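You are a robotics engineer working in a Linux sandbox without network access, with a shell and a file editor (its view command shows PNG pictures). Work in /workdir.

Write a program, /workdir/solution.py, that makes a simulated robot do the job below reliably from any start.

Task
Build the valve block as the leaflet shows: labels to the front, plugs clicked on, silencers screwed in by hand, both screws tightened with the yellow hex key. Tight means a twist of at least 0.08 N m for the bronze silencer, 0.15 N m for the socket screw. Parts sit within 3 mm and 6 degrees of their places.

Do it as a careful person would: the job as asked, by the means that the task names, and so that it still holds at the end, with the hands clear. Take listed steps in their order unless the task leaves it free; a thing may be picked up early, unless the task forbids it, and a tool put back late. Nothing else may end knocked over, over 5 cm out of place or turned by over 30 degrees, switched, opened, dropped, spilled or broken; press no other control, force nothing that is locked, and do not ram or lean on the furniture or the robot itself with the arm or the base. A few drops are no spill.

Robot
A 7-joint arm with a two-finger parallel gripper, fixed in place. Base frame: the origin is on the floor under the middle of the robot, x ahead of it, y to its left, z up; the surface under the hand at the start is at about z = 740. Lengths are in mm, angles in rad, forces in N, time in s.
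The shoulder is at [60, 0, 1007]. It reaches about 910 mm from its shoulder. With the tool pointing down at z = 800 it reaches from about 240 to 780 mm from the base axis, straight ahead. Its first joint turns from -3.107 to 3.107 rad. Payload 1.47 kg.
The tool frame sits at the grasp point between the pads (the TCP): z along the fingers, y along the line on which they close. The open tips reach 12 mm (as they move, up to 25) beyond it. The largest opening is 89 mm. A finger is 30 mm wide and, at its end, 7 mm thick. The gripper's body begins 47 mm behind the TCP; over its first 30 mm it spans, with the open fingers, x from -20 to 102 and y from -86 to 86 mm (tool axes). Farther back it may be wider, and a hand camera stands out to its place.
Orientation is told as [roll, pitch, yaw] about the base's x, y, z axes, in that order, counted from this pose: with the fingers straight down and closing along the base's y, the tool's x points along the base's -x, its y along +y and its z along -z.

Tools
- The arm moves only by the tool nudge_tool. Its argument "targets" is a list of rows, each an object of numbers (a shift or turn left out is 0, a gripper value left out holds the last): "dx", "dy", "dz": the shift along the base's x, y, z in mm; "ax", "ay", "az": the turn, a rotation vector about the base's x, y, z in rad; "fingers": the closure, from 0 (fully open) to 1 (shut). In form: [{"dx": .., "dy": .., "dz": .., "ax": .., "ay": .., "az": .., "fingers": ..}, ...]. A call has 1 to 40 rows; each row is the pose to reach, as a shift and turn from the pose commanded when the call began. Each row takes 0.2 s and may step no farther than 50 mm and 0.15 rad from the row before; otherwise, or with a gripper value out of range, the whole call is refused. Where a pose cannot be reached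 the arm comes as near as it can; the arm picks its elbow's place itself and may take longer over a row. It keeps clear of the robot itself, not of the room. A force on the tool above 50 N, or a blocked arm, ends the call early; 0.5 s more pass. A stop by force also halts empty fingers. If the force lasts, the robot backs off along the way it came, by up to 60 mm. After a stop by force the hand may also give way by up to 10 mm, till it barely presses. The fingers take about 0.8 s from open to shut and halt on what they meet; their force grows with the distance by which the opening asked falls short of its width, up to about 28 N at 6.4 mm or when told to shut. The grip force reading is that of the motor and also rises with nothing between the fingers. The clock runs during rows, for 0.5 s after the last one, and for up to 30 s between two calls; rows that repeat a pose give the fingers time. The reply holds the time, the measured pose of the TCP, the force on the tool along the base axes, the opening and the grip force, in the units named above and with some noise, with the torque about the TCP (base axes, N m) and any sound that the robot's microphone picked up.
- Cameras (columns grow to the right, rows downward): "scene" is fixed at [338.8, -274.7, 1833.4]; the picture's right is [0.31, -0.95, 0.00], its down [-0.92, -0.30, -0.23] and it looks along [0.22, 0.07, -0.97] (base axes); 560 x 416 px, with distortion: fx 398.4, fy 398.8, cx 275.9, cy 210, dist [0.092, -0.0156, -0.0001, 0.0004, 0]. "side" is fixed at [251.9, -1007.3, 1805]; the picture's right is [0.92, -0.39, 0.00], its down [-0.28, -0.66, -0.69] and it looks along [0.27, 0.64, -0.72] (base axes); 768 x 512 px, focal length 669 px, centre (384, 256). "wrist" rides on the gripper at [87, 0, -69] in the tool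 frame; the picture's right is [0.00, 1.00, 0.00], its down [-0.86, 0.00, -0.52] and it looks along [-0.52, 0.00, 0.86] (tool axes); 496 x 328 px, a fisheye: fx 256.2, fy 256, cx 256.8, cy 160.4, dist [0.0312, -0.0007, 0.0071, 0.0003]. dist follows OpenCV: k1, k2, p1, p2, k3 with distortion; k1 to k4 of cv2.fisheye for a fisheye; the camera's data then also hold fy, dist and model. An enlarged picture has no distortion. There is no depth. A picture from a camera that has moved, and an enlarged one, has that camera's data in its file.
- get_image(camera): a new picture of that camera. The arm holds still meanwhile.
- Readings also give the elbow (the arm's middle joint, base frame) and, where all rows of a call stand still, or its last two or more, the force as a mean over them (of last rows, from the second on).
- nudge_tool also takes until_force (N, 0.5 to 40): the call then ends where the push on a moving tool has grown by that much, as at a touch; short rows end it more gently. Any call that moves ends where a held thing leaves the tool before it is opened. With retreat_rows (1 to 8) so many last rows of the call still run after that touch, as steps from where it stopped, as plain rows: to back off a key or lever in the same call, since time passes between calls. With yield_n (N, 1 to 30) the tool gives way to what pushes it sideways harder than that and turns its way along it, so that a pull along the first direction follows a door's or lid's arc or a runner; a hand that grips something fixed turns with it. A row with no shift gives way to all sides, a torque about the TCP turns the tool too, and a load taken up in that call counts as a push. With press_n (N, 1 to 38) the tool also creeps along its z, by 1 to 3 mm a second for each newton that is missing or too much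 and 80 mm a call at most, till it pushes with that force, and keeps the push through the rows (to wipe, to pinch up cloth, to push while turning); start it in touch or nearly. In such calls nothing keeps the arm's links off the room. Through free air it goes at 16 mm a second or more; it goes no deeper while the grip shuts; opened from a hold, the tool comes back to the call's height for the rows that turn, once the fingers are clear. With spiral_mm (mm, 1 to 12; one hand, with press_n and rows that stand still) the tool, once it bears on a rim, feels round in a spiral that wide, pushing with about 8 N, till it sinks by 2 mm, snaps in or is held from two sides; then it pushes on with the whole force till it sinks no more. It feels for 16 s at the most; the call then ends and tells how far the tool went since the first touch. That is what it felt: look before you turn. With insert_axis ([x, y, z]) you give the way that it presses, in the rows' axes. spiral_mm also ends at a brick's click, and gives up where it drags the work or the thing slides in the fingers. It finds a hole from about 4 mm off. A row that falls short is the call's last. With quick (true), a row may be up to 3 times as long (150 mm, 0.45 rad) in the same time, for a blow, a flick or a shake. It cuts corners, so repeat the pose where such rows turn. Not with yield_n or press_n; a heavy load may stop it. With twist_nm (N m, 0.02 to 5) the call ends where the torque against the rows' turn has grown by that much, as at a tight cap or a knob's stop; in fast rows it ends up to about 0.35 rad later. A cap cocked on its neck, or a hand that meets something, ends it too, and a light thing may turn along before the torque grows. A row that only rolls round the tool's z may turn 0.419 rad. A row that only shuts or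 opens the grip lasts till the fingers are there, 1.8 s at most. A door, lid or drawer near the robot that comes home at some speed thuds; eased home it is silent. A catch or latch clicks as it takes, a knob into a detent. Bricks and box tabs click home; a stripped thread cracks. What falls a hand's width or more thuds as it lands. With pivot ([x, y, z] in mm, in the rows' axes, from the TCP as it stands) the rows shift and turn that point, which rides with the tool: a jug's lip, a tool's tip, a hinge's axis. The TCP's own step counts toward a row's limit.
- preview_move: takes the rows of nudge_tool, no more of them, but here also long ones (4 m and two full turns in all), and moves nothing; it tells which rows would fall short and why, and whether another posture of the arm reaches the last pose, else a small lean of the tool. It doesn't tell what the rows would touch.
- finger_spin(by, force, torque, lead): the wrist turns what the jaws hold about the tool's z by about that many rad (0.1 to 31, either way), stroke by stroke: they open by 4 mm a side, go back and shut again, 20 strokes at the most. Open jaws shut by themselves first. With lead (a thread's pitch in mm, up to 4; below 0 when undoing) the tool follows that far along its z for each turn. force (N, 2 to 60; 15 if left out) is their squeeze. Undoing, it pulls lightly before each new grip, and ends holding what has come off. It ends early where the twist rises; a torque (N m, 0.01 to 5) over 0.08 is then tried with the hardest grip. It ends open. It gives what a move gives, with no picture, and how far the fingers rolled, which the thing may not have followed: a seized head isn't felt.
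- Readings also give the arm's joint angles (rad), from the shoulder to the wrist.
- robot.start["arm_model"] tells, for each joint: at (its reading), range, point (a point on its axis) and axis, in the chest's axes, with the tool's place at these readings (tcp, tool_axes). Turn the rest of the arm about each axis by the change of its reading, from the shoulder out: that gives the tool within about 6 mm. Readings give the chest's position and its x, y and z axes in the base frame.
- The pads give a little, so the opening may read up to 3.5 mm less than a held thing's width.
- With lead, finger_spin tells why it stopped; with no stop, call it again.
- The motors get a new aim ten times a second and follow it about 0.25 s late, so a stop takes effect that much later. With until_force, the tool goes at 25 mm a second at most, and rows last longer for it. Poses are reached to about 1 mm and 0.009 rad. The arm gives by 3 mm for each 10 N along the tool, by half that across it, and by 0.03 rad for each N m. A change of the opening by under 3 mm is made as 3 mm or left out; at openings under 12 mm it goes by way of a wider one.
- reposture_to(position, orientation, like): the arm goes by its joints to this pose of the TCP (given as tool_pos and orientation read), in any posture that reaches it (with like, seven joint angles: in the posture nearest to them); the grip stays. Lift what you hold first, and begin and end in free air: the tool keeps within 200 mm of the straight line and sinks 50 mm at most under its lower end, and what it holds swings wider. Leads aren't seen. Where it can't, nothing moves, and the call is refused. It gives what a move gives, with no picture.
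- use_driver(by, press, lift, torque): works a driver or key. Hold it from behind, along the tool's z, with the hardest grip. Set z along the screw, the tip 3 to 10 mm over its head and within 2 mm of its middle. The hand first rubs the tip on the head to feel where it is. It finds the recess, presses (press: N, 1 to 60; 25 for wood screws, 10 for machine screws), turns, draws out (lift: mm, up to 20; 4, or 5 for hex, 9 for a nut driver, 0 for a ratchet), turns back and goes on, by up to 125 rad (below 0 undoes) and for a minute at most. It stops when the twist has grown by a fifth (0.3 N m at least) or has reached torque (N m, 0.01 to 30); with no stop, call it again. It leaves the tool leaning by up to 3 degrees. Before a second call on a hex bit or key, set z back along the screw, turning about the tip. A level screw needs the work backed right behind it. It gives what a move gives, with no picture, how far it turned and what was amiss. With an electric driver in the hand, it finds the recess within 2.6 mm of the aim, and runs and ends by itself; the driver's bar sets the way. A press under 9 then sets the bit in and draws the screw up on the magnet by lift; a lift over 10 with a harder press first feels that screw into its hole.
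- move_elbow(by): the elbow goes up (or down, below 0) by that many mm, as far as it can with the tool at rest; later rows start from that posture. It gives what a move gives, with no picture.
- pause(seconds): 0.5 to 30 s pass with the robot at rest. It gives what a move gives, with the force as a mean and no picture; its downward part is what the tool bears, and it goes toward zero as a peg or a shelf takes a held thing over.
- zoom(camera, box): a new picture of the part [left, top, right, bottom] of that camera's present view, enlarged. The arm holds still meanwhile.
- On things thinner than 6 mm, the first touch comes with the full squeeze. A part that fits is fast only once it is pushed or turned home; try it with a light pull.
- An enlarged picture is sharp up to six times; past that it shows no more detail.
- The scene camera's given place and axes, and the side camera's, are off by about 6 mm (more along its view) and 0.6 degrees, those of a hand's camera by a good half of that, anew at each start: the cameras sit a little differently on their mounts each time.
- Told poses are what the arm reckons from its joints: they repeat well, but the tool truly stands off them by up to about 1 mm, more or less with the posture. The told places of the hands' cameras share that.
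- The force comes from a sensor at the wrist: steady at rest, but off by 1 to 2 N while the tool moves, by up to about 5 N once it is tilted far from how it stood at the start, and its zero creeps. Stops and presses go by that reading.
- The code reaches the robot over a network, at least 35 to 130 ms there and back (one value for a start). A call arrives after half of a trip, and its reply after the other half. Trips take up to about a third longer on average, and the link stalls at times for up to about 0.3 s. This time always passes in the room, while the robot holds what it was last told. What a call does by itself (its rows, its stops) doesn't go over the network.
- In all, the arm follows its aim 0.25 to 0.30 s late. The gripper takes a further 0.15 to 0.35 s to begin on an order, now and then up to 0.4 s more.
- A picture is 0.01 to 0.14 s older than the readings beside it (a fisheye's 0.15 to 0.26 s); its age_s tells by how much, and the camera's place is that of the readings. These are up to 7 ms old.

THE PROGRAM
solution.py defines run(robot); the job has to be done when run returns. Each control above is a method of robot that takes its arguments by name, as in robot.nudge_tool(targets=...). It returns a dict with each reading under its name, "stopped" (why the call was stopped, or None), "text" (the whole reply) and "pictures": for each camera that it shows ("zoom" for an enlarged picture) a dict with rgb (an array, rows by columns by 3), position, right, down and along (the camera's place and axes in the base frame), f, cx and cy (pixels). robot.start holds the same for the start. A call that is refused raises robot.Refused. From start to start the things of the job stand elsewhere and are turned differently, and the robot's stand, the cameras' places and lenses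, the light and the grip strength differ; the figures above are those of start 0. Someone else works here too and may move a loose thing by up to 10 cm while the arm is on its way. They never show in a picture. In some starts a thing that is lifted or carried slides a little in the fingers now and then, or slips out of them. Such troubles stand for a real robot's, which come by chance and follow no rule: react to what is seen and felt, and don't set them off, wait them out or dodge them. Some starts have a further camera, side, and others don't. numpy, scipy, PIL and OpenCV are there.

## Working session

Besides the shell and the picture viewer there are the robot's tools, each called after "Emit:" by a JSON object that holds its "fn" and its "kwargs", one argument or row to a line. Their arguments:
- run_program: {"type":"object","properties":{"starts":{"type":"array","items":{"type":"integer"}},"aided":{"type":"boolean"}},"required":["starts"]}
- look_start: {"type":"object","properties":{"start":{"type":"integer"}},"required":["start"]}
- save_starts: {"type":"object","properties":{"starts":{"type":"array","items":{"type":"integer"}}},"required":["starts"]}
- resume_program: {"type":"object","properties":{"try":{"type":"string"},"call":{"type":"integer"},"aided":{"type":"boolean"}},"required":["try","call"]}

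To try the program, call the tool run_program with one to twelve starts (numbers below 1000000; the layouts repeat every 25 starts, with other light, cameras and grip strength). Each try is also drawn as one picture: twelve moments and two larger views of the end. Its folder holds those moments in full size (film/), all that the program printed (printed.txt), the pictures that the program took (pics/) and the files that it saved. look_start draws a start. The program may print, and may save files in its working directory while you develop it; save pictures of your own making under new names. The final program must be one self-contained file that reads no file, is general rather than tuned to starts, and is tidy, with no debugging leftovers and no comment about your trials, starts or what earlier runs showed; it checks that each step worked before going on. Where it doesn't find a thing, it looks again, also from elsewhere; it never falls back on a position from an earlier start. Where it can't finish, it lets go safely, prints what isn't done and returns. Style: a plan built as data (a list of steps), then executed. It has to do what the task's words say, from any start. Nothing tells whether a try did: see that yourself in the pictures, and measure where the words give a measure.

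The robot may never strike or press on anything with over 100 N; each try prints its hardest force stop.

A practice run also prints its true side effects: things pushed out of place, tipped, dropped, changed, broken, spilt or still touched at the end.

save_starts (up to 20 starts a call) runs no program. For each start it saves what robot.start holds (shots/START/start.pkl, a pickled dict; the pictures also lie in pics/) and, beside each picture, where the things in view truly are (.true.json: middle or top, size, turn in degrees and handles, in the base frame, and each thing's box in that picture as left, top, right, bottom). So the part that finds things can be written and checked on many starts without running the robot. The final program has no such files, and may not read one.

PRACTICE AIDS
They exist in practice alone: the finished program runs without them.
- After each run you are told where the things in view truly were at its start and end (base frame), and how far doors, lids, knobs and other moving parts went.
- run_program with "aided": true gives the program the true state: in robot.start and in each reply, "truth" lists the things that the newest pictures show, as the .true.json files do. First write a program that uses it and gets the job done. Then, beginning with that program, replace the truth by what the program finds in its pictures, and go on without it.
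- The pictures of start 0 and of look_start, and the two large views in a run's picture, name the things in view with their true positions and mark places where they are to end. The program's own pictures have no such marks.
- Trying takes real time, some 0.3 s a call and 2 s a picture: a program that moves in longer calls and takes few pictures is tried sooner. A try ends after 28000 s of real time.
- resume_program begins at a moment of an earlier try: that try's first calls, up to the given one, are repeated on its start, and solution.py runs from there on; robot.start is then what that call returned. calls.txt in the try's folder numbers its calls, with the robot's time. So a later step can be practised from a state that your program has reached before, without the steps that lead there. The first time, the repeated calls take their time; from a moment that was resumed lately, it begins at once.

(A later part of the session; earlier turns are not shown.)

```bash
cd /workdir; cat src/i_hand.py src/k_run.py
```

```text
# ---------------------------------------------------------------- looking, moving and picking

CERTAIN = 15.0                  # the lead in merit that a thing's pose must have over any other
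WIDE = [115, 0, 399, 220]       # the part of the hand camera's picture that lies in front of the fingers


def lookout(x, y, yaw, lean=0.0):
    return pose((x, y, 1065 + 40 * lean), turn(Y * -lean) @ hand_down(Z, yaw)[:3, :3])


# Rounds of poses, each of which shows the bench in another way. The first pose faces the leaflet.
ROUNDS = [[lookout(560, 80 * way, -QUARTER * way, 0.8), lookout(562, 270 * way, QUARTER * way), lookout(600, 10 * way, QUARTER * way),
           lookout(562, -250 * way, QUARTER * way), lookout(540, -469 * way, QUARTER * way, 0.2)] for way in (1, -1)]
ROUNDS.append([lookout(400, y, math.copysign(QUARTER, y)) for y in (480, 230, 1, -230, -480)])


def squared(frame, hold):
    """A thing's pose in the tool frame once the pads have centred it and set it square between them."""
    axis = frame[:3, :3] @ hold.axis
    frame = swung(frame, carry(frame, hold.heart), np.cross(axis, Y * np.sign(axis[1])))
    return shifted(frame, -Y * carry(frame, hold.heart)[1])


class Hand:
    """Finds things, and picks them up and sets them down. `in_hand` is the held thing's pose in the tool frame."""

    def __init__(self, robot):
        self.arm, self.world = Arm(robot), World()
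        self.eye = Eye(robot.start['pictures']['wrist'], self.arm.tool)
        self.hold = self.in_hand = None

    def parts(self, opening):
        """The shapes that ride with the tool, placed in its frame."""
        load = [Placed(self.world.held.shape, self.in_hand)] if self.world.held else []
        return [Placed(HAND, np.eye(4)), Placed(fingers(round(opening)), np.eye(4)), *load]

    @property
    def held_pose(self):
        return self.arm.tool @ self.in_hand

    def check_grip(self):
        held = self.world.held
        if held and self.arm.opening < self.hold.width - 4.5:
            self.arm.rest()
            if self.arm.opening > 3:        # it hangs by a thinner part
                self.hold, self.in_hand = self.hold._replace(width=self.arm.opening), shifted(self.in_hand, Z * 25)
                self.lower_and_open()
            else:
                held.pose, self.world.held = self.held_pose, None
                self.world.lose(held)
            raise Trouble(f'the {held.kind.name} slipped out of the fingers')

    def move(self, *goals, **options):
        """Goes straight through the goals, where nothing should be in the way."""
        arrived = self.arm.go(*goals, **options)
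        self.check_grip()
        if not arrived:
            raise Trouble(f'the hand did not get there: {self.arm.stopped or "it is out of reach"}')

    def rise(self, by=HOVER, **options):
        goals = (shifted(self.arm.aim, Z * by * share) for share in (1, 0.7, 0.4))
        self.move(next((goal for goal in goals if joints_for(goal, roll_limit=4) is not None), self.arm.aim), **options)

    def travel(self, goal, opening=None):
        """Takes the hand to a pose, over whatever is in the way.

        What it holds upright goes slowly, so that it stays near if it should fall.
        """
        arm, held, room, posture = self.arm, self.world.held, Room(self.world.things), joints_for(goal)
        parts, pace = self.parts(max(arm.opening, opening or 0)), 22 if held else 45
        if posture is None:
            raise Trouble('a pose is out of reach')
        if np.abs(posture - arm.joints)[[0, 1, 3, 5, 6]].max() < 0.5 and room.clears(between(arm.aim, goal, 15), parts, 6):
            return self.move(goal, step=pace, opening=opening)
        way = route(room, arm.aim, goal, arm.joints, parts)
        if way is None:
            raise Trouble('there is no clear way for the hand')
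        if held and max(map(tilt_of, way)) < 0.3:
            return self.move(*way, goal, step=pace)
        if way[0] is not arm.aim:
            self.move(way[0], step=pace)
        try:
            arrived = arm.reposture(way[-1], joints_for(way[-1]))
        except arm.robot.Refused:
            arrived = self.detour(way[-1])
        self.check_grip()
        if not arrived:
            raise Trouble(f'the hand did not get there: {arm.stopped}')
        return self.move(goal, opening=opening)

    def detour(self, goal):
        """Changes the posture high over the middle of the bench, for a move too wide to be made in one."""
        start, end = joints_for(self.arm.aim, roll_limit=4), joints_for(goal)
        high = joints_for(lookout(520, 0, QUARTER))
        high[[0, 6]] = (start + end)[[0, 6]] / 2
        return self.arm.reposture(tool_at(high), high) and self.arm.reposture(goal, end)

    def picture(self, box):
        picture = self.arm.robot.zoom(camera='wrist', box=box)['pictures']['zoom']
        view = View(picture, self.arm.tool, self.arm.opening, self.eye)
        trace('view', view)  # dev
        return view

    def photo(self, point, radius):
        return self.picture(self.eye.box(carry(invert(self.arm.tool @ self.eye.mount), point), radius))

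    def view_from(self, tool):
        self.travel(tool)
        return self.picture(WIDE)

    def look_at(self, point, radius, distance, side=None):
        room, parts = Room(self.world.things), self.parts(self.arm.opening)
        for farther in (1, 1.3, 1.7):
            for tool in viewpoints(point, distance * farther, side, self.arm.joints):
                if room.for_hand(tool, self.arm.opening) > 18 and room.for_parts(tool, parts) > 18:
                    self.travel(tool)
                    return self.photo(point, radius)
        raise Trouble('there is no room to look from')

    def look_round(self):
        """Finds the manifold and the leaflet, calibrates the camera on the manifold, and then finds the rest."""
        world, views = self.world, []
        world.things = []
        for tools in ROUNDS:
            views += [self.view_from(tool) for tool in tools]
            colour = np.median(np.vstack([view.rgb.reshape(-1, 3) for view in views[1:5]]), axis=0)
            self.eye.cast = (colour / colour[1]).astype(np.float32)
            world.notice(views[-len(tools):], (LEAFLET, MANIFOLD, STAND, KEY), LOOSE)
            if world.of(MANIFOLD) and world.of(LEAFLET):
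                break
        else:
            raise Trouble('the manifold or the leaflet is not to be seen')
        (manifold,), (leaflet,) = world.of(MANIFOLD), world.of(LEAFLET)
        along = heading(manifold.pose[:, 0])
        close = [self.look_at(carry(manifold.pose, (x, 0, 0)), 0.5 * distance, distance, along + side)
                 for x, distance, side in ((0, 270, 0.6), (50, 190, -0.3), (0, 270, HALF - 0.6), (-50, 190, HALF + 0.3))]
        manifold.pose = right_way_round(manifold, close)
        disagreement = calibrate(self.eye, manifold, close)
        trace('calibrated', disagreement, manifold.pose, self.eye.mount)  # dev
        if disagreement > 1.2:
            raise Trouble('the views of the manifold disagree')
        leaflet.pose = guesses(LEAFLET, [LEAFLET.standing(leaflet.pose[:3, :3], leaflet.middle, BENCH)], views, (), most=1)[0].pose
        leaflet.fixed = True
        world.things = [manifold, leaflet]
        world.review(views)
        self.search(KINDS, ROUNDS[1:2])

    def search(self, kinds, rounds=ROUNDS):
        """Looks for the missing things of these kinds: first where one was lost, then all over the bench."""
        spot, self.world.lost_at = self.world.lost_at, None
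        looks = [functools.partial(self.view_from, tool) for tools in rounds for tool in tools]
        if spot is not None:
            self.world.review([self.look_at(spot, 150, 310, QUARTER)])
            looks.insert(0, functools.partial(self.look_at, spot, 150, 310, -QUARTER))
        for look in looks:
            if not any(map(self.world.lacks, kinds)):
                break
            self.world.review([look()])

    def choose(self, kind, serves):
        """The loose thing of a kind that is easiest to pick, and the pick for it, which may be None."""
        if all(thing.failures >= 3 for thing in self.world.loose(kind)):
            for thing in self.world.loose(kind):
                self.world.doubt(thing)
        if self.world.lost_at is not None or not self.world.loose(kind):
            self.search([kind])
        things = sorted(self.world.loose(kind), key=lambda thing: (thing.failures, norm(thing.middle - self.arm.tool[:3, 3])))
        if not things:
            self.world.decoys = []
            raise Trouble(f'no {kind.name} is to be seen')
        plans = [(thing, plan_pick(self.world, thing, serves, self.arm.joints)) for thing in things]
        return min(plans, key=lambda plan: (plan[0].failures, plan[1] is None, bool(plan[1]) and plan[1].goal is not None))

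    def home_in(self, thing, pick, serves):
        """Looks closely at a thing till its pose is certain, and ends over it with the pick to make."""
        world, side, lead, missed = self.world, None, math.inf, False
        thing.failures += 1     # till it is in the hand
        for _ in range(9):
            if pick and lead >= CERTAIN:
                self.travel(shifted(pick.pose @ pick.grip, Z * HOVER), pick.opening)
                view = self.photo(thing.middle, thing.shape.radius + 22)
            else:
                side = heading(thing.pose[:, 1]) + 0.4 if side is None else side + HALF * 0.8
                view = self.look_at(thing.middle, thing.shape.radius + 22, 130 + thing.shape.radius, side)
            lead = world.examine(thing, view)
            if lead is None and missed:
                (world.lose if thing.views else world.doubt)(thing)
                raise Trouble(f'the {thing.kind.name} is not where it was')
            if lead is None:
                lead, missed = 0, True
                continue
            pick = plan_pick(world, thing, serves, self.arm.joints)
            if lead >= CERTAIN and pick is None:
                self.drag(thing)
            elif lead >= CERTAIN and norm(twist_of(invert(shifted(pick.pose @ pick.grip, Z * HOVER)) @ view.tool) * LEVER) < 15:
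                return pick
        raise Trouble(f'no sure way to pick the {thing.kind.name} was found')

    def drag(self, thing):
        """Draws a thing that cannot be picked where it lies into the open, with the shut finger tips on its top."""
        tool, shift = next(drags(thing, Room(self.world.besides(thing)), self.arm.joints), (None, None))
        if tool is None:
            raise Trouble(f'there is no way to get at the {thing.kind.name}')
        trace('drag', thing.kind.name, thing.pose, tool, shift)  # dev
        self.travel(shifted(tool, Z * HOVER), 0)
        if self.arm.go(shifted(tool, Z * 4), step=5, until_force=4) and self.feel_down(9, 4):
            self.arm.go(shifted(self.arm.aim, shift), step=4, until_force=20)
            thing.pose, thing.views = shifted(thing.pose, shift), []
        self.rise()

    def take(self, thing, pick):
        """Comes down on a thing, makes sure that it is still there, grips it and lifts it."""
        arm, kind, tool, screens = self.arm, thing.kind, pick.pose @ pick.grip, self.world.besides(thing)
        self.move(shifted(tool, Z * HOVER), opening=pick.opening)
        there = arm.go(tool, step=5, until_force=4)
        if there:
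            view = self.photo(thing.middle, thing.shape.radius + 8)
            frame, proof = settle(thing.shape, pick.pose, view, RESTING, screens=screens)
            trace('before closing', proof, kind.gap(frame, pick.pose))  # dev
            there = proof.paint + proof.edges > 1.1 and proof.edges > 0.45 and kind.gap(frame, pick.pose) < 3.5
        if there:
            arm.grip(0)
            there = -4 < arm.opening - pick.hold.width < 1.6
        if not there:
            arm.grip(max(pick.opening, opened(arm.opening)))
            self.move(shifted(arm.aim, Z * (tool[2, 3] + HOVER - arm.aim[2, 3])))
            raise Trouble(f'the fingers did not find the {kind.name} as it was seen')
        self.world.things.remove(thing)
        thing.pose, thing.views, thing.failures = pick.pose, [], 0
        self.world.held, self.hold, self.in_hand = thing, pick.hold, squared(invert(arm.tool) @ frame, pick.hold)
        self.rise()

    def sight_held(self, view, height_known=False):
        """Corrects the held thing's pose from a view, and gives how far it has slid up or down between the pads."""
        held, frame, screens = self.world.held, view.tool @ self.in_hand, self.world.things
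        across = view.tool[:3, 1]
        axes = np.c_[np.cross(across, Z), across, Z]
        slack, about = (2, 0.5, 0.1 if height_known else 0.3, 0.004, 0.02, 0.004), frame[:3, 3]
        if held.kind is KEY:        # little of it shows but its shaft: it is taken only to swing about the pads
            slack, about = (0.02, 0.5, 0.02, 0.004, 0.02, 0.004), carry(frame, self.hold.heart)
        best, proof = settle(held.shape, frame, view, slack, pose(about, axes), screens)
        merit, doubtful = proof.merit + 40, proof.edges < 0.8 and held.kind is not KEY
        for drop, angle in itertools.product((0, 7), (0, -0.15, 0.15)) if doubtful else ():
            start = swung(shifted(frame, Z * -drop), view.tool[:3, 3], across * angle)
            start = slide(held.shape, start, [view], screens, 3, np.roll(axes, 1, axis=1))[0]
            slid, rival = settle(held.shape, start, view, (2, 0.3, 2, 0.03, 0.04, 0.02), pose(carry(start, self.hold.heart), axes), screens)
            if rival.merit - 3 * held.kind.gap(slid, frame) > merit:
                best, merit = slid, rival.merit - 3 * held.kind.gap(slid, frame)
        trace('held', int(merit != proof.merit + 40), twist_of(invert(pose(frame[:3, 3], axes)) @ best @ invert(frame) @ pose(frame[:3, 3], axes)), proof, judge(held.shape, best, [view], screens))  # dev
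        self.in_hand = invert(view.tool) @ best
        return abs(best[2, 3] - frame[2, 3])

    def bring(self, frame, **options):
        """Takes the held thing straight to a pose, and makes up for what the arm falls short of it."""
        self.move(frame @ invert(self.in_hand), **options)
        short = (frame - self.held_pose)[:3, 3] * (1, 1, 0)
        if norm(short) > 0.35:
            self.move(shifted(self.arm.aim, short))

    def feel_down(self, depth, force=3.0, step=1.2):
        """Lowers the hand till it bears on something, by a depth at most. Tells whether it does."""
        bears = not self.arm.go(shifted(self.arm.aim, Z * -depth), step=step, until_force=force)
        self.check_grip()
        return bears

    def let_go(self, frame, rise=HOVER):
        """Opens the fingers from a thing that now stands at this pose, and lifts the hand off."""
        thing, self.world.held = self.world.held, None
        thing.pose, thing.failures = frame, min(thing.failures, 1)
        self.world.things.append(thing)
        self.arm.grip(opened(self.hold.width))
        self.rise(rise)
        return thing

    def set_down(self, goal):
        held = self.world.held
        self.travel(shifted(goal, Z * 30) @ invert(self.in_hand))
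        self.sight_held(self.photo(carry(self.held_pose, held.shape.middle), held.shape.radius + 10))
        if self.arm.go(shifted(goal, Z * 5) @ invert(self.in_hand), step=4, until_force=4):
            self.feel_down(12)
        self.check_grip()
        self.let_go(held.kind.standing(goal[:3, :3], carry(self.held_pose, held.kind.heart), BENCH))

    def lower_and_open(self):
        """Lowers the held thing onto a free spot of the bench and lets it lie there as it will."""
        spots = free_spots(Room(self.world.things), self.world.held.kind, self.arm.tool[:3, 3])
        if spots:
            self.travel(hand_down(spots[0] + Z * 160, math.copysign(QUARTER, -self.arm.tool[1, 0])))
        self.feel_down(self.arm.aim[2, 3] - BENCH, 4, 4)
        self.world.lose(self.let_go(self.held_pose))


# ---------------------------------------------------------------- the job

Step = namedtuple('Step', 'words skill details')
PLAN = [Step('find the parts', Fitter.look_round, ())]
for end, port in zip(('left', 'right'), PORTS):
    PLAN += [Step(f'start the {end} silencer in its port', Fitter.mount, (SILENCER, (*port, 0))),
             Step(f'screw the {end} silencer tight by hand', Fitter.turn_by_hand, (SILENCER, (*port, 0), 0))]
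for number, x in enumerate(STATIONS[:3], 1):
    PLAN += [Step(f'put a valve on station {number}', Fitter.mount, (VALVE, (x, 0, 0)))]
PLAN += [Step('put the blanking block on station 4', Fitter.mount, (BLANK, (STATIONS[3], 0, 0)))]
for number, x in enumerate(STATIONS[:3], 1):
    PLAN += [Step(f'put a plug on valve {number}', Fitter.mount, (PLUG, (x, 14, 34))),
             Step(f'see that plug {number} has clicked on', Fitter.press_home, (PLUG, (x, 14, 34)))]
PLAN += [Step('lay the clamp bar on its posts', Fitter.mount, (BAR, (0, -12, 34)))]
for end, post in zip(('left', 'right'), POSTS):
    PLAN += [Step(f'start the {end} screw in its post', Fitter.mount, (SCREW, (*post, BAR_TOP))),
             Step(f'run the {end} screw down', Fitter.turn_by_hand, (SCREW, (*post, BAR_TOP), 1.0))]
for end, post in zip(('left', 'right'), POSTS):
    PLAN += [Step(f'tighten the {end} screw with the key', Fitter.tighten_with_key, (SCREW, (*post, BAR_TOP)))]
PLAN += [Step('put the key back', Fitter.return_key, ()), Step('check the finished block', Fitter.inspect, ())]
ATTEMPTS = 10


def carry_out(fitter, step):
    for _ in range(ATTEMPTS):
        try:
            step.skill(fitter, *step.details)
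            return True
        except (Trouble, fitter.arm.robot.Refused) as trouble:
            print(f'{step.words}: {trouble}')
    return False


def run(robot):
    fitter = Fitter(robot)
    for number, step in enumerate(PLAN):
        if not carry_out(fitter, step):
            fitter.leave()
            print('Not done:', '; '.join(rest.words for rest in PLAN[number:]))
            return
    print('The valve block is built.')
```

```bash
cd /workdir; cat src/j_work.py
```

```text
# ---------------------------------------------------------------- fitting the parts

# How a thing goes into its seat. The kind that the seat is on. Heights over the seat: where to stop and look, where it
# stops if it misses, and under which it has entered. Then how far over the rim it is held between tries, how far
# aside it is first let down to feel how low it hangs, from how far off it enters, and the push home.
Way = namedtuple('Way', 'base hover rim entry clear aside catch push')
WAYS = {
    SILENCER: Way(MANIFOLD, 32, 7, 5.6, 3, -5, 1.0, 0),
    VALVE: Way(MANIFOLD, 44, 8, 4, 3, 3.5, 0.9, 8),
    BLANK: Way(MANIFOLD, 44, 8, 4, 3, 3.5, 0.9, 8),
    PLUG: Way(VALVE, 30, 7.1, 3.5, 3, 3.5, 0.6, 25),
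    BAR: Way(MANIFOLD, 34, 4.7, 2.4, 3, 4, 1.0, 6),
    SCREW: Way(BAR, 34, 17, 10, 3, 0, 1.8, 0),
    KEY: Way(MANIFOLD, 18, 4.8, 1.6, 7, 30, 0.85, 0),
}
INTO_STAND = Way(STAND, 60, 44, 30, 7, 14, 1.3, 0)
SPOTS = np.array([(x, y, 0) for x, y in itertools.product(np.linspace(-4.2, 4.2, 29), repeat=2)])      # round a seat
LOCAL = (2, 2, 0.1, 0.002, 0.002, 0.01)         # the slack of a mounted thing, seen from a new posture of the arm
ASTRAY = (1, 1, 0.5, 0.01, 0.01, 0.03)          # of one that may lie beside its seat
PROUD = (0.3, 0.3, 3, 0.003, 0.003, 0.01)       # and of one that may stand over it

# A thread's pitch, how deep the fingers take its head, and the twist (N m) to which it is tightened.
Thread = namedtuple('Thread', 'pitch bite twist')
THREADS = {SILENCER: Thread(1.3, 8, 0.14), SCREW: Thread(1.25, 6.5, 0.26)}
SOCKET_FLOOR = 3.2      # over the underside of a screw's head
HEXAGON = math.pi / 3


class Fitter(Hand):
    """Carries out the steps of the plan. Each can be begun anew after it has raised Trouble."""

    def __init__(self, robot):
        super().__init__(robot)
        self.key_axes = None        # how the key was turned in its holder

    @property
    def manifold(self):
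        return self.world.of(MANIFOLD)[0]

    def seat(self, place):
        return self.manifold.pose @ pose(place)

    def landing(self, seat, way):
        """The shift from a seat to the spot on a level top where the held thing is first let down."""
        if way is INTO_STAND:
            return way.aside * self.arm.tool[:3, 1] + Z * way.rim
        if way is WAYS[KEY]:
            to_bar = (self.seat((0, POSTS[0][1], BAR_TOP)) - seat)[:3, 3]
            return way.aside * level(heading(to_bar)) + Z * to_bar[2]
        return way.aside * -self.manifold.pose[:3, 1] + Z * way.rim

    def sight(self, base, seat, way, height_known):
        """From one picture, corrects the held thing's pose, and gives the seat as it lies on its base."""
        held = self.world.held
        if held.kind is KEY:        # its black tip shows only against the bar or beside the holder's hole
            self.move(shifted(self.arm.aim, ((seat - self.held_pose)[:3, 3] + self.landing(seat, way)) * (1, 1, 0)))
        middle = (carry(self.held_pose, held.kind.heart if held.kind is BAR else Z * 10) + carry(seat, Z * way.rim)) / 2
        view = self.photo(middle, 0.7 * held.shape.radius + 28)
        screens = [*self.world.besides(base), Placed(held.shape, self.held_pose)]
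        frame, proof = settle(base.shape, base.pose, view, LOCAL, pose(seat[:3, 3]), screens)
        trace('base', base.kind.name, (frame @ invert(base.pose) @ seat - seat)[:3, 3], proof)  # dev
        if not base.fixed and not sound(proof._replace(shown=1)):
            self.rise(20)
            self.world.lose(base)
            raise Trouble(f'the {base.kind.name} is not where it was')
        swivelled = held.kind is KEY and self.find_tip(view) > 0.07
        if self.sight_held(view, height_known) > 2 and height_known or swivelled:
            self.rise(20)
            raise Trouble(f'the {held.kind.name} has slid in the fingers')
        return frame @ invert(base.pose) @ seat

    def find_tip(self, view):
        """Swings the held key's pose about the pads if a view shows its dark shaft to end elsewhere. Gives how far."""
        frame, across = view.tool @ self.in_hand, view.tool[:3, 1]
        angles = np.linspace(-0.35, 0.35, 141)
        tries = np.array([swung(frame, carry(frame, self.hold.heart), across * angle) for angle in angles])
        ends = tries[:, :3, 3] + 1.6 * Z + 3.3 * level(heading((view.camera - frame)[:3, 3]))
        darkest = np.min([view.brightness(ends + across * aside) for aside in (-2, 0, 2)], axis=0)
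        dark = darkest < np.percentile(darkest, 10) + 50
        end = np.argmax(dark[:-1] & ~dark[1:])
        trace('tip', angles[end], darkest[end + 3 - 141] - darkest[end - 3])  # dev
        if dark[:end].sum() <= 10 or np.ptp(darkest[end - 3:end + 4]) < 30 or abs(angles[end]) < 0.022:
            return 0.0
        self.in_hand = invert(view.tool) @ tries[end]
        return abs(angles[end])

    def height_over(self, seat):
        return self.held_pose[2, 3] - seat[2, 3]

    def lift(self, seat, height):
        """Raises the held thing straight up to a height over a seat."""
        self.rise(max(seat[2, 3] + height - (self.arm.aim @ self.in_hand)[2, 3], 1))

    def rests_at(self, seat, height):
        """Corrects how low the held thing hangs, now that it bears on something of known height over a seat."""
        self.in_hand = invert(self.arm.tool) @ shifted(self.held_pose, Z * (height - self.height_over(seat)))

    def approach(self, base, seat, way):
        """Brings the held thing over its seat, and finds how low it hangs by a touch beside it."""
        self.travel(shifted(seat, Z * way.hover) @ invert(self.in_hand))
        landing = self.landing(seat, way)
        self.bring(shifted(self.sight(base, seat, way, False), np.r_[landing[:2], way.hover]))
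        if self.arm.go(shifted(self.arm.aim, Z * (landing[2] + 4 - way.hover)), step=4, until_force=4) and way.aside:
            if not self.feel_down(9 + way.clear):
                self.rise()
                raise Trouble(f'the {self.world.held.kind.name} did not touch its seat')
        self.check_grip()
        trace('rim', self.height_over(seat) - landing[2], self.arm.stopped)  # dev
        if abs(self.height_over(seat) - landing[2]) > 2 * way.clear:
            self.rise()
            self.world.lost_at = seat[:3, 3]
            raise Trouble(f'the {self.world.held.kind.name} met something over its seat')
        if way.aside:
            self.rests_at(seat, landing[2])
            self.lift(seat, way.rim + way.clear)

    def enter(self, base, seat, way):
        """Tries the held thing at its seat, each time where the misses so far leave the best odds, till it goes in.

        Gives the seat as seen.
        """
        def caught(offsets):
            return np.exp(-np.square(np.square(offsets).sum(-1) / way.catch ** 2))

        odds = (1 + np.square(SPOTS).sum(1) / 0.8 ** 2) ** -2
        for _ in range(16):
            seen = self.sight(base, seat, way, bool(way.aside))
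            spot = SPOTS[np.argmax(caught(SPOTS[:, None] - SPOTS) @ odds)]
            self.bring(shifted(seen, Z * (way.rim + 2.5) + spot))
            trace('over', spot, (self.held_pose - seen)[:3, 3])  # dev
            self.feel_down(way.rim + 6)
            odds *= 1 - 0.85 * caught(SPOTS - (self.held_pose - seen)[:3, 3] * (1, 1, 0))
            trace('tap', spot, (self.held_pose - seen)[:3, 3], self.arm.force)  # dev
            if self.height_over(seat) > way.rim + 1:
                self.rests_at(seat, way.rim)
            elif way is WAYS[KEY]:
                self.seek_hexagon(seen, way)
            elif way.entry <= self.height_over(seat) < way.rim - 0.6:       # on the lead-in, down which a push takes it
                self.feel_down(way.rim - way.entry + 4, 8)
                trace('pushed', (self.held_pose - seen)[:3, 3], self.arm.force)  # dev
            if self.height_over(seat) < way.entry:
                return seen
            self.lift(seat, way.rim + way.clear)
        self.rise()
        raise Trouble(f'the {self.world.held.kind.name} does not go into its seat')

    def seek_hexagon(self, seat, way):
        """Turns the key, bearing lightly, till it drops into the socket or a sixth of a turn has gone by."""
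        start = shifted(self.arm.aim, Z * -3)
        for angle in (0.37, 0.74, 1.11):
            if self.height_over(seat) < way.entry:
                return
            self.arm.go(swung(start, seat[:3, 3], Z * -angle), bend=0.1, twist_nm=0.15)
            if self.arm.force[2] < 2:
                self.feel_down(way.rim)
                start[2, 3] = self.arm.aim[2, 3] - 3

    def insert(self, holder, berth):
        """Sets the held thing into a berth of a holder."""
        kind = self.world.held.kind
        way = INTO_STAND if kind is KEY else WAYS[kind]._replace(aside=0)
        self.approach(holder, berth, way)
        self.let_go(self.enter(holder, berth, way))

    def free_berth(self, kind, room, hold, grip):
        """An empty place in a holder that a thing can be set into with this grip, the key turned as it was; or None."""
        others = [thing for thing in self.world.things if not thing.kind.folds and thing.kind.count > 1]
        berths = [berth for berth in self.world.berths(kind) if all(norm((berth - thing.pose)[:3, 3]) > 15 for thing in others)]
        seats = [pose(berth[:3, 3], self.key_axes) for berth in berths] if kind is KEY else [
            each for berth in berths for each in variants(kind, berth)]
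        seats.sort(key=lambda seat: norm(turn_of(invert(seat @ grip) @ self.arm.tool)))
        seats = [seat for seat in seats if self.world.held or joints_for(seat @ grip, KEY_STRETCH) is not None]
        return next((seat for seat in seats if room.takes(seat @ grip, opened(hold.width), least=1.5)), None)

    def put_away(self):
        """Puts what the hand holds back into a holder, or else on a free spot of the bench."""
        if self.world.lost_at is not None:
            self.search([TRAY, STAND])
        kind, grip, room = self.world.held.kind, invert(self.in_hand), Room(self.world.things)
        berth = self.free_berth(kind, room, self.hold, grip) if self.world.held.failures < 3 else None
        self.world.held.failures += 0.5
        if berth is not None:
            return self.insert(self.world.of(STAND if kind is KEY else TRAY)[0], berth)
        spots = free_spots(room, kind, self.arm.tool[:3, 3])
        rests = [frame[:3, :3] for rest in kind.stations for frame in variants(kind, pose(axes=rest))]
        for lean, rest in itertools.product((0, 0.15, -0.15, 0.3, -0.3, 0.45, -0.45), rests):
            leaning = rest @ turn(self.hold.axis * lean)
            if abs(rest[2] @ self.hold.axis) < 0.05 and clears_bench(kind, self.hold, grip, leaning):
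                for goal in put_down(kind, self.hold, grip, leaning, room, spots, self.arm.joints):
                    return self.set_down(goal)
        return self.lower_and_open()

    def fetch(self, kind, goal_for):
        """Ends with a thing of this kind in a grip for which `goal_for` finds a pose to take it to. Gives that pose."""
        def goal(hold, grip, leeway=0.0):
            return goal_for(kind, Room(self.world.besides(*self.world.loose(kind)), leeway), hold, grip)

        def serves(hold, grip):
            return goal(hold, grip) is not None

        held = self.world.held
        if held and (held.kind is not kind or held.failures >= 1):
            self.put_away()
        for _ in range(7):
            if self.world.held:
                for found in (goal(self.hold, invert(self.in_hand), leeway) for leeway in (0, 1.2)):
                    if found is not None:
                        return found
                self.put_away()
            thing, pick = self.choose(kind, serves)
            pick = self.home_in(thing, pick, serves)
            trace('pick', kind.name, pick.pose, pick.hold.width, pick.grip, pick.goal)  # dev
            if kind is KEY and self.key_axes is None:
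                self.key_axes = turn(Z * heading(pick.pose[:, 0]))
            self.take(thing, pick)
            if pick.goal is not None:
                self.set_down(pick.goal)
        raise Trouble(f'no grip on the {kind.name} would serve')

    def stroke(self, seat, opening):
        """How far there is room to turn the held thing clockwise from this pose on its seat."""
        tool = shifted(seat @ invert(self.in_hand), Z * 3)
        return -min(arcs(Room(self.world.things, 1.3), tool, seat[:3, 3], opening, -7 * HALF / 6, 0)[-1], default=0)

    def twist_about(self, axis):
        """The twist with which the work holds back a clockwise turn."""
        return (self.arm.moment + np.cross((self.arm.tool[:3, 3] - axis) / 1000, self.arm.force))[2]

    def wind(self, axis, angle, goal, step):
        """Turns clockwise about an upright by an angle at most. Gives how far it went and whether the twist came."""
        arm, start, unloaded = self.arm, self.arm.aim, self.twist_about(axis)
        gone = wary = 0.0
        while gone < angle - 0.02:
            ahead = min(gone + 0.08, angle) if gone < wary else angle
            angles = [*np.linspace(gone, ahead, math.ceil((ahead - gone) / step) + 1)[1:], ahead]
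            arrived = arm.follow([swung(start, axis, Z * -each) for each in angles], twist_nm=0.07 if gone >= wary else 0.3)
            self.check_grip()
            midway = (gone + ahead) / 2
            gone = midway + wrap(heading(start[:, 1]) - heading(arm.aim[:, 1]) - midway)
            felt = self.twist_about(axis) - unloaded
            trace('wind', gone, felt, arm.force, arm.stopped)  # dev
            if felt > goal:
                arm.go(swung(arm.aim, axis, Z * 0.05))
                return gone, True
            if not arrived or felt > 0.05:
                wary = gone + 0.2
        return gone, False

    def swing(self, axis, angle):
        """Turns the hand, which is clear of the work, about an upright."""
        start = self.arm.aim
        rows = [swung(start, axis, Z * each) for each in np.linspace(0, angle, math.ceil(abs(angle) / 0.28) + 1)]
        if not self.arm.follow(rows[1:] + rows[-1:], quick=True):
            self.check_grip()
            raise Trouble(f'the hand did not turn: {self.arm.stopped}')

    def measure(self, thing, seat, slack, view):
        """Where a view shows a thing that should be on a seat, in the seat's frame; None if it is not there."""
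        manifold, screens = self.manifold, self.world.besides(thing)
        seen = fit(manifold.shape, manifold.pose, [view], LOCAL, pose(seat[:3, 3]), 2.5, self.world.besides(manifold))
        drift = seen @ invert(manifold.pose)
        if norm((drift @ seat - seat)[:3, 3]) > 1.5:
            drift = np.eye(4)
        frame, proof = settle(thing.shape, drift @ thing.pose, view, slack, screens=screens)
        found = invert(drift @ seat) @ thing.kind.like(frame, seat)
        trace('measured', thing.kind.name, (drift @ seat - seat)[:3, 3], twist_of(found), proof)  # dev
        return found if min(proof.paint, proof.edges) > 0.5 and proof.paint + proof.edges > 1.25 else None

    def find_on(self, thing, seat, slack, within):
        """A thing's pose in its seat's frame, if it is seen within some mm of it, from here or from either end."""
        radius, along = thing.shape.radius + 22, heading(self.manifold.pose[:, 0])
        looks = [functools.partial(self.look_at, thing.middle, radius, 110 + radius, along + side) for side in (0.7, HALF - 0.7)]
        for look in [functools.partial(self.photo, thing.middle, radius), *looks]:
            found = self.measure(thing, seat, slack, look())
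            if found is not None and thing.kind.gap(found, np.eye(4)) < within:
                return found
        return None

    def mount(self, kind, place):
        """Puts a part on its seat, pushes it home or starts its thread, and checks that it is there. Gives the part."""
        world, way, nominal = self.world, WAYS[kind], self.seat(place)
        if world.mounted(kind, nominal):
            return world.mounted(kind, nominal)
        seat = self.fetch(kind, functools.partial(seat_for, nominal))
        base = min((thing for thing in world.of(way.base) if thing.fixed), key=lambda thing: norm((thing.pose - seat)[:3, 3]))
        world.held.failures += 0.5
        self.arm.snapped = False
        self.approach(base, seat, way)
        seen = self.enter(base, seat, way)
        if way.push:
            self.feel_down(way.push / 2 + 4, way.push, 0.8)
        height = self.height_over(seat)
        trace('home', height, self.arm.snapped)  # dev
        if kind in THREADS:
            self.move(shifted(self.arm.aim, Z * -1.2))
            gone, _ = self.wind(seen[:3, 3], min(self.stroke(seat, opened(self.hold.width)), 3.0), THREADS[kind].twist, 0.14)
            height -= gone * THREADS[kind].pitch / math.tau
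        thing = self.let_go(shifted(nominal, Z * height * (kind in THREADS)), 40)
        thing.clicked = kind is PLUG and self.arm.snapped
        if not thing.clicked and self.find_on(thing, thing.pose, ASTRAY, 2.8) is None:
            world.lose(thing)
            raise Trouble(f'the {kind.name} is not on its seat')
        thing.fixed = True
        return thing

    def press_home(self, kind, place):
        """Presses on a plug with the shut fingers if it has not been heard to click."""
        seat, plug, top = self.seat(place), self.mount(kind, place), kind.shape.hull[:, 2].max()
        if not plug.clicked:
            self.arm.snapped = False
            self.travel(hand_down(carry(seat, Z * (top + tip_depth(0) + 8)), heading(seat[:, 0]) + HALF), 0)
            self.feel_down(30, 28, 1)
            self.rise()
            plug.clicked = self.arm.snapped
            trace('pressed', plug.clicked)  # dev
            if not plug.clicked and self.find_on(plug, seat, PROUD, 1.0) is None:
                raise Trouble(f'the {kind.name} has not clicked on')

    def turn_by_hand(self, kind, place, proud):
        """Turns a threaded part with the fingers: till it is tight, or only till it stands `proud` mm over its seat."""
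        seat, thread, hold = self.seat(place), THREADS[kind], HOLDS[kind][0]
        thing, opening = self.mount(kind, place), opened(hold.width)
        over = kind.shape.hull[:, 2].max() - thread.bite + tip_depth(hold.width)
        room = Room(self.world.besides(thing))
        high, low = sector(room, hand_down(seat[:3, 3] + Z * (over + proud), 0), seat[:3, 3], opening)
        for _ in range(4):
            above = hand_down(thing.pose[:3, 3] + Z * (over + 25), high)
            self.travel(above, opening)
            found = self.find_on(thing, seat, PROUD, 12)
            if found is None:
                self.world.lose(thing)
                raise Trouble(f'the {kind.name} is not in its thread')
            thing.pose = shifted(seat, Z * found[2, 3])
            if proud and found[2, 3] < proud + 0.8:
                return
            self.travel(above)
            axis = settle(kind.shape, thing.pose, self.photo(thing.middle, 40), LOCAL, screens=self.world.besides(thing))[0][:3, 3]
            self.move(hand_down(axis + Z * over, high), step=5, until_force=5)
            to_go = (found[2, 3] - (proud or -2.5)) / thread.pitch * math.tau
            while to_go > 0.3:
                self.arm.grip(0)
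                if abs(self.arm.opening - hold.width) > 3:
                    raise Trouble(f'the fingers missed the {kind.name}')
                gone, tight = self.wind(axis, min(high - low, to_go), thread.twist / 2 if proud else thread.twist, 0.14 if proud else 0.1)
                self.arm.grip(opening)
                to_go -= gone
                thing.pose = shifted(seat, Z * max(thing.pose[2, 3] - seat[2, 3] - gone * thread.pitch / math.tau, 0))
                if tight:
                    self.rise(25)
                    return self.check_tight(thing, seat)
                if to_go > 0.3:
                    self.swing(axis, gone)
                    self.move(hand_down(np.r_[axis[:2], thing.pose[2, 3] + over], high))
            self.rise(25)
        raise Trouble(f'the {kind.name} does not run down')

    def check_tight(self, thing, seat):
        if self.find_on(thing, seat, PROUD, 1.9) is None:
            raise Trouble(f'the {thing.kind.name} has stuck short of its seat')
        thing.pose = seat

    def tighten_with_key(self, kind, place):
        """Turns a screw with the key, stroke by stroke, till it is tight."""
        seat, thread, way = self.seat(place), THREADS[kind], WAYS[KEY]
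        screw, manifold = self.world.mounted(kind, seat), self.manifold
        socket = first = self.fetch(KEY, functools.partial(seat_for, shifted(screw.pose, Z * SOCKET_FLOOR)))
        stroke = self.stroke(socket, self.hold.width)
        self.world.held.failures += 0.5
        self.approach(manifold, socket, way)
        for _ in range(16):
            axis = self.enter(manifold, socket, way)[:3, 3]
            used = wrap(heading(first[:, 0]) - heading(self.held_pose[:, 0]))
            gone, tight = self.wind(axis, stroke - used, thread.twist, 0.1)
            screw.pose = shifted(seat, Z * max(screw.pose[2, 3] - seat[2, 3] - gone * thread.pitch / math.tau, 0))
            if not tight:
                self.move(swung(self.arm.aim, axis, Z * 0.04))
            self.lift(socket, way.rim + way.clear)
            if tight:
                self.world.held.failures = 0
                self.rise(12)
                return self.check_tight(screw, seat)
            back = HEXAGON * math.floor((used + gone) / HEXAGON)
            self.swing(axis, back)
            socket = pose(screw.pose[:3, 3] + Z * SOCKET_FLOOR, turn(Z * heading(self.held_pose[:, 0])))
        raise Trouble(f'the {kind.name} does not get tight')

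    def return_key(self):
        """Puts the key back into its holder, turned as it was, and looks that it stands there."""
        world = self.world
        if not world.of(STAND) or world.lost_at is not None:
            self.search([STAND, KEY])
        if not world.of(STAND):
            raise Trouble('the key holder is not to be seen')
        if not any(world.berthed(KEY, key.pose) for key in world.of(KEY)):
            berth = self.fetch(KEY, self.free_berth)
            self.insert(world.of(STAND)[0], berth)
        (key,) = world.of(KEY)
        if world.examine(key, self.photo(key.middle, key.shape.radius + 22)) is None or not world.berthed(KEY, key.pose):
            world.lose(key)
            raise Trouble('the key is not in its holder')

    def inspect(self):
        """Looks at the parts on top of the finished block from both ends, and leaves the hand clear of it."""
        frame = self.manifold.pose
        for x, side in ((-55, HALF + 0.5), (55, -0.5)):
            self.look_at(carry(frame, (x, 0, 30)), 90, 200, heading(frame[:, 0]) + side)
            for thing in self.world.things:
                if thing.kind in (SILENCER, PLUG, BAR, SCREW) and carry(invert(frame), thing.middle)[0] * x >= -1:
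                    if self.find_on(thing, thing.pose, ASTRAY, 3) is None:
                        raise Trouble(f'a {thing.kind.name} is not on its seat')
        self.withdraw()

    def withdraw(self):
        self.travel(lookout(520, 0, math.copysign(QUARTER, -self.arm.tool[1, 0])))

    def leave(self):
        """Puts down what the hand holds, as well as can be, and takes the hand away."""
        for action in (self.put_away, self.lower_and_open, self.withdraw):
            try:
                if self.world.held or action == self.withdraw:
                    action()
            except (Trouble, self.arm.robot.Refused):
                pass
```

```bash
cd /workdir; cat dev/sub.py dev/lib.py dev/x3.py dev/w3.py dev/t2.py dev/L.sh; ls; ls runs 2>/dev/null | tail
```

```text
def sub(f,a,b):
    s=open('/workdir/src/'+f.removesuffix('.py')+'.py').read(); assert s.count(a)==1,(s.count(a),a); open('/workdir/src/'+f.removesuffix('.py')+'.py','w').write(s.replace(a,b))
def cut(f,a,b,new):
    s=open('/workdir/src/'+f.removesuffix('.py')+'.py').read(); i=s.index(a); j=s.index(b,i) if b else len(s); open('/workdir/src/'+f.removesuffix('.py')+'.py','w').write(s[:i]+new+s[j:])
import pickle,sys,glob,time
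def trace(*a): pass
exec(''.join(open(f).read() for f in sorted(glob.glob('/workdir/src/*.py'))))
np.set_printoptions(suppress=True,linewidth=160)
def eye_of(s):
    S=pickle.load(open(f'/workdir/shots/{s}/start.pkl','rb'))
    return Eye(S['pictures']['wrist'],pose(S['tool_pos'],Rotation.from_euler('xyz',S['orientation']).as_matrix()@HAND_DOWN))
EYE=eye_of(0); EYE.mount=twist(np.array([86.1404,-3.2006,-65.0843,-0.4224,-0.4336,1.5315])); EYE.cast=np.array([1.01,1,1.17],np.float32)
def load(n): return pickle.load(open(glob.glob('/workdir/runs/%03d_*/log.pkl'%n)[0],'rb'))
def loads(n,s): return pickle.load(open('/workdir/runs/%03d_start%d/log.pkl'%(n,s),'rb'))
def V_(l,eye=None): return View(l['pic'],pose(l['p'],l['R']),l['opening'],eye or EYE)
def overlay(v,items,k=1,gain=1,screens=()):
    im=cv2.resize(np.clip(v.rgb*float(gain),0,255).astype(np.uint8),None,fx=k,fy=k,interpolation=cv2.INTER_CUBIC)
    for (shape,frame),c in zip(items,itertools.cycle([(0,255,0),(255,0,255),(0,255,255)])):
        p=v.edges(shape,frame,screens)[0]
        for u in v.pixels(p): cv2.circle(im,tuple(int(t) for t in np.round((u+.5)*k-.5)),1 if k>1 else 0,c,-1)
    return im
PCOL=np.array([(0,0,0),(120,120,120),(255,255,255),(0,0,0),(0,80,255),(0,0,130),(255,0,0),(255,130,0),(255,255,0),(160,160,0),(120,60,20)],np.uint8)
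def paintmap(v):
    P=v.paints*np.array([.01,.5,1,1,1,.9,1,1,1,.8,.7])[:,None,None]; im=PCOL[P.argmax(0)]; im[P.max(0)<=0]=(0,255,0); im[np.abs(P).max(0)==0]=(0,70,0); return im
def out(ims,name='/workdir/view/a.png',cols=None,size=None):
    if size: ims=[cv2.resize(i,(size,size),interpolation=cv2.INTER_AREA) for i in ims]
    h=max(i.shape[0] for i in ims); w=max(i.shape[1] for i in ims); ims=[np.pad(i,((0,h-i.shape[0]),(0,w-i.shape[1]),(0,0))) for i in ims]
    cols=cols or len(ims); ims=list(ims)+[np.zeros_like(ims[0])]*(-len(ims)%cols)
    cv2.imwrite(name,np.vstack([np.hstack(ims[i:i+cols]) for i in range(0,len(ims),cols)])[...,::-1])
def survey(s):
    L=loads(19,s); e=eye_of(s); c=np.median(np.vstack([l['pic']['rgb'].reshape(-1,3) for l in L[:4]]),0); e.cast=(c/c[1]).astype(np.float32)
    return L,[V_(l,e) for l in L]
K={k.name:k for k in KINDS}
def rundir(r): return glob.glob('/workdir/runs/%s*'%r)[0] if not r[-1].isdigit() or '_' not in r else '/workdir/runs/'+r
def recs(r): return {d['call']:d for d in pickle.load(open(rundir(r)+'/views.pkl','rb'))}
def getview(r,call):
    """view, world, held Placed at a call of a run"""
    d=recs(r)[call]; e=eye_of(0); e.mount,e.cast=d['mount'],d['cast']
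    fs=sorted(glob.glob(rundir(r)+'/pics/*_zoom.png'),key=lambda f:int(f.split('/')[-1].split('_')[0])); idx=sorted(recs(r)).index(call); f=fs[len(fs)-len(recs(r))+idx]
    v=View(dict(rgb=cv2.imread(f)[...,::-1].copy(),f=d['f'],cx=d['cx'],cy=d['cy']),d['tool'],d['opening'],e)
    W=World()
    for n,p,fx in d['things']:
        t=Thing(K[n],p); t.fixed=fx; W.things.append(t)
    held=d['held'] and Thing(K[d['held'][0]],d['tool']@d['held'][1])
    return v,W,held
def shown(r,call,k=1.5,plain=False):
    v,W,held=getview(r,call); T=W.things+([held] if held else [])
    g=min(2.5,150/np.percentile(v.rgb,70)); im=cv2.resize(np.clip(v.rgb*float(g),0,255).astype(np.uint8),None,fx=k,fy=k,interpolation=cv2.INTER_CUBIC)
    for t in [] if plain else T:
        p=v.edges(t.shape,t.pose,[o for o in T if o is not t])[0]
        for u in v.pixels(p): cv2.circle(im,tuple(int(x) for x in np.round((u+.5)*k-.5)),1 if k>1.2 else 0,(255,0,255) if t is held else (0,255,0),-1)
    cv2.putText(im,str(call),(3,14),0,0.5,(255,255,0),1); return im

import random
DROPS=('silencer','screw','valve','blanking block','plug','clamp bar'); _approach=Fitter.approach; _dropped=set(); _rnd=random.Random()
def approach(self, base, seat, way):
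    held=self.world.held; key=(held.kind.name, *seat[:2,3].round(-1))
    if held.kind.name in DROPS and key not in _dropped and base.fixed:
        _dropped.add(key); _rnd.seed(int(seat[0,3]*100+seat[1,3]*7))
        goal=shifted(seat,Z*way.hover)@invert(self.in_hand); share=_rnd.uniform(0,1)**0.6
        path=route(Room(self.world.things),self.arm.aim,goal,self.arm.joints,self.parts(self.arm.opening+8))
        at=path[int(share*(len(path)-1))]; at=pose(at[:3,3]+(_rnd.uniform(-8,8),_rnd.uniform(-8,8),4),turn(level(_rnd.uniform(0,7))*0.08)@at[:3,:3])
        self.travel(at); held.pose=self.held_pose
        self.world.held=None; self.arm.grip(opened(self.hold.width)); self.arm.rest(); self.world.lose(held)
        raise Trouble('DROPPED on purpose at %s share %.1f'%(held.middle.round(),share))
    return _approach(self,base,seat,way)
Fitter.approach=approach
ATTEMPTS=6; _carry=carry_out
def carry_out(fitter, step):
    try:
        if not _carry(fitter, step): print('FAILED',step.words); fitter.leave()
    except Exception: print('CRASH',step.words); trace(traceback.format_exc()); fitter.leave()
    return True
"""w3.py kindname n seed: planner on random dropped poses"""
exec(open('/workdir/dev/lib.py').read())
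def world_at(run,step):
    s=pickle.load(open(f'/workdir/runs/{run}/state{step:02d}.pkl','rb')); W=World()
    for d in s['things']:
        t=Thing(K[d['kind']],d['pose']); t.fixed=d['fixed']; W.things.append(t)
    return W
STEPS={'silencer':(1,3),'valve':(5,6,7),'blanking block':(8,),'plug':(9,11,13),'clamp bar':(15,),'screw':(16,18),'hex key':(20,)}
RUNS=['025_start100','025_start103','025_start104','025_start109','024_start10','022_start1','022_start2','022_start6']
def case(kind,rng):
    while True:
        run=rng.choice(RUNS); step=rng.choice(STEPS[kind.name])
        try: W=world_at(run,step)
        except FileNotFoundError: continue
        th=W.loose(kind)[rng.integers(len(W.loose(kind)))]; M=W.of(MANIFOLD)[0].pose
        place=np.array(PLAN[step].details[1],float)+Z*4.2*(kind is KEY); seat=M@pose(place)
        p=th.middle+(seat[:3,3]-th.middle)*max(0,rng.uniform(-1,1))+np.r_[rng.normal(size=2)*(80 if not kind.folds else 35),0]
        i=rng.integers(len(kind.rests)); th.pose=kind.standing(turn(Z*rng.uniform(0,7))@kind.rests[i],p,BENCH)
        if not kind.folds and (i==0 or i==2 and rng.random()<0.6): continue
        if Room(W.besides(th)).around(kind.shape,th.pose)>1 and W.floor_at(p)==BENCH and (carry(invert(W.of(LEAFLET)[0].pose),p)[1]<0 or True): return run,step,W,th,seat,i
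def desc(p): return 'NONE' if p is None else 'w%d t%.2f%s'%(p.hold.width,tilt_of(p.pose@p.grip),'' if p.goal is None else ' R zz%.1f'%p.goal[2,2])
if __name__=='__main__':
    kind=next(k for k in KINDS if k.name.startswith(sys.argv[1])); rng=np.random.default_rng(int(sys.argv[3])); q=joints_for(lookout(600,10,QUARTER)); only=set(map(int,sys.argv[4:]))
    for n in range(int(sys.argv[2])):
        run,step,W,th,seat,i=case(kind,rng); t0=time.time()
        if only and n not in only: continue
        serves=lambda h,g: seat_for(seat,kind,Room([t for t in W.things if t.fixed or t.kind is not kind]),h,g) is not None
        p=plan_pick(W,th,serves,q); d=th.middle-SHOULDER
        print(n,run[4:],step,'rest',i,'r%d'%norm(d[:2]),'rel%.1f'%wrap(heading(th.pose[:,2])-heading(d)),'room%d'%Room(W.besides(th)).around(kind.shape,th.pose,60),desc(p),'%.0fs'%(time.time()-t0),flush=True)
exec(open('/workdir/dev/lib.py').read())
def trace(*a): print(*[np.round(x[:3,3],1) if isinstance(x,np.ndarray) else x for x in a])
r=sys.argv[1]; kind=K[sys.argv[2]]; ims=[]
for c in map(int,sys.argv[3:]):
    v,W,held=getview(r,c); W.upset=True; t0=time.time()
    T=[t for t in W.loose(kind) if v.holds(v.pixels(t.middle))]
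    if T:
        t=min(T,key=lambda t:norm(v.pixels(t.middle)-v.size/2)); lead=W.examine(t,v)
    else:
        W.review([v]); T=W.loose(kind); t=T and T[-1]; lead=None
    if t: print(c,'lead',lead,'z',t.pose[2,:3].round(2),t.middle.round(1),judge(t.shape,t.pose,[v],W.besides(t)),'%.1fs'%(time.time()-t0))
    ims.append(overlay(v,[(t.shape,t.pose)] if t else [],1,min(2.5,150/np.percentile(v.rgb,70)),W.besides(t)))
out(ims,cols=min(4,len(ims)))
L(){ awk -v a=$2 -v b=$3 '$1>=a && $1<=b' runs/$1/log.txt | sed 's/stopped in row [0-9]*: the //; s/force on the tool changed by as much as was asked/F/' | cut -c1-${4:-170}; }
dev
pics
runs
shots
solution.py
src
start0
view
032_start121
032_start200
033_start105
033_start120
033_start122
033_start125
034_start123
034_start124
034_start137
034_start138
```

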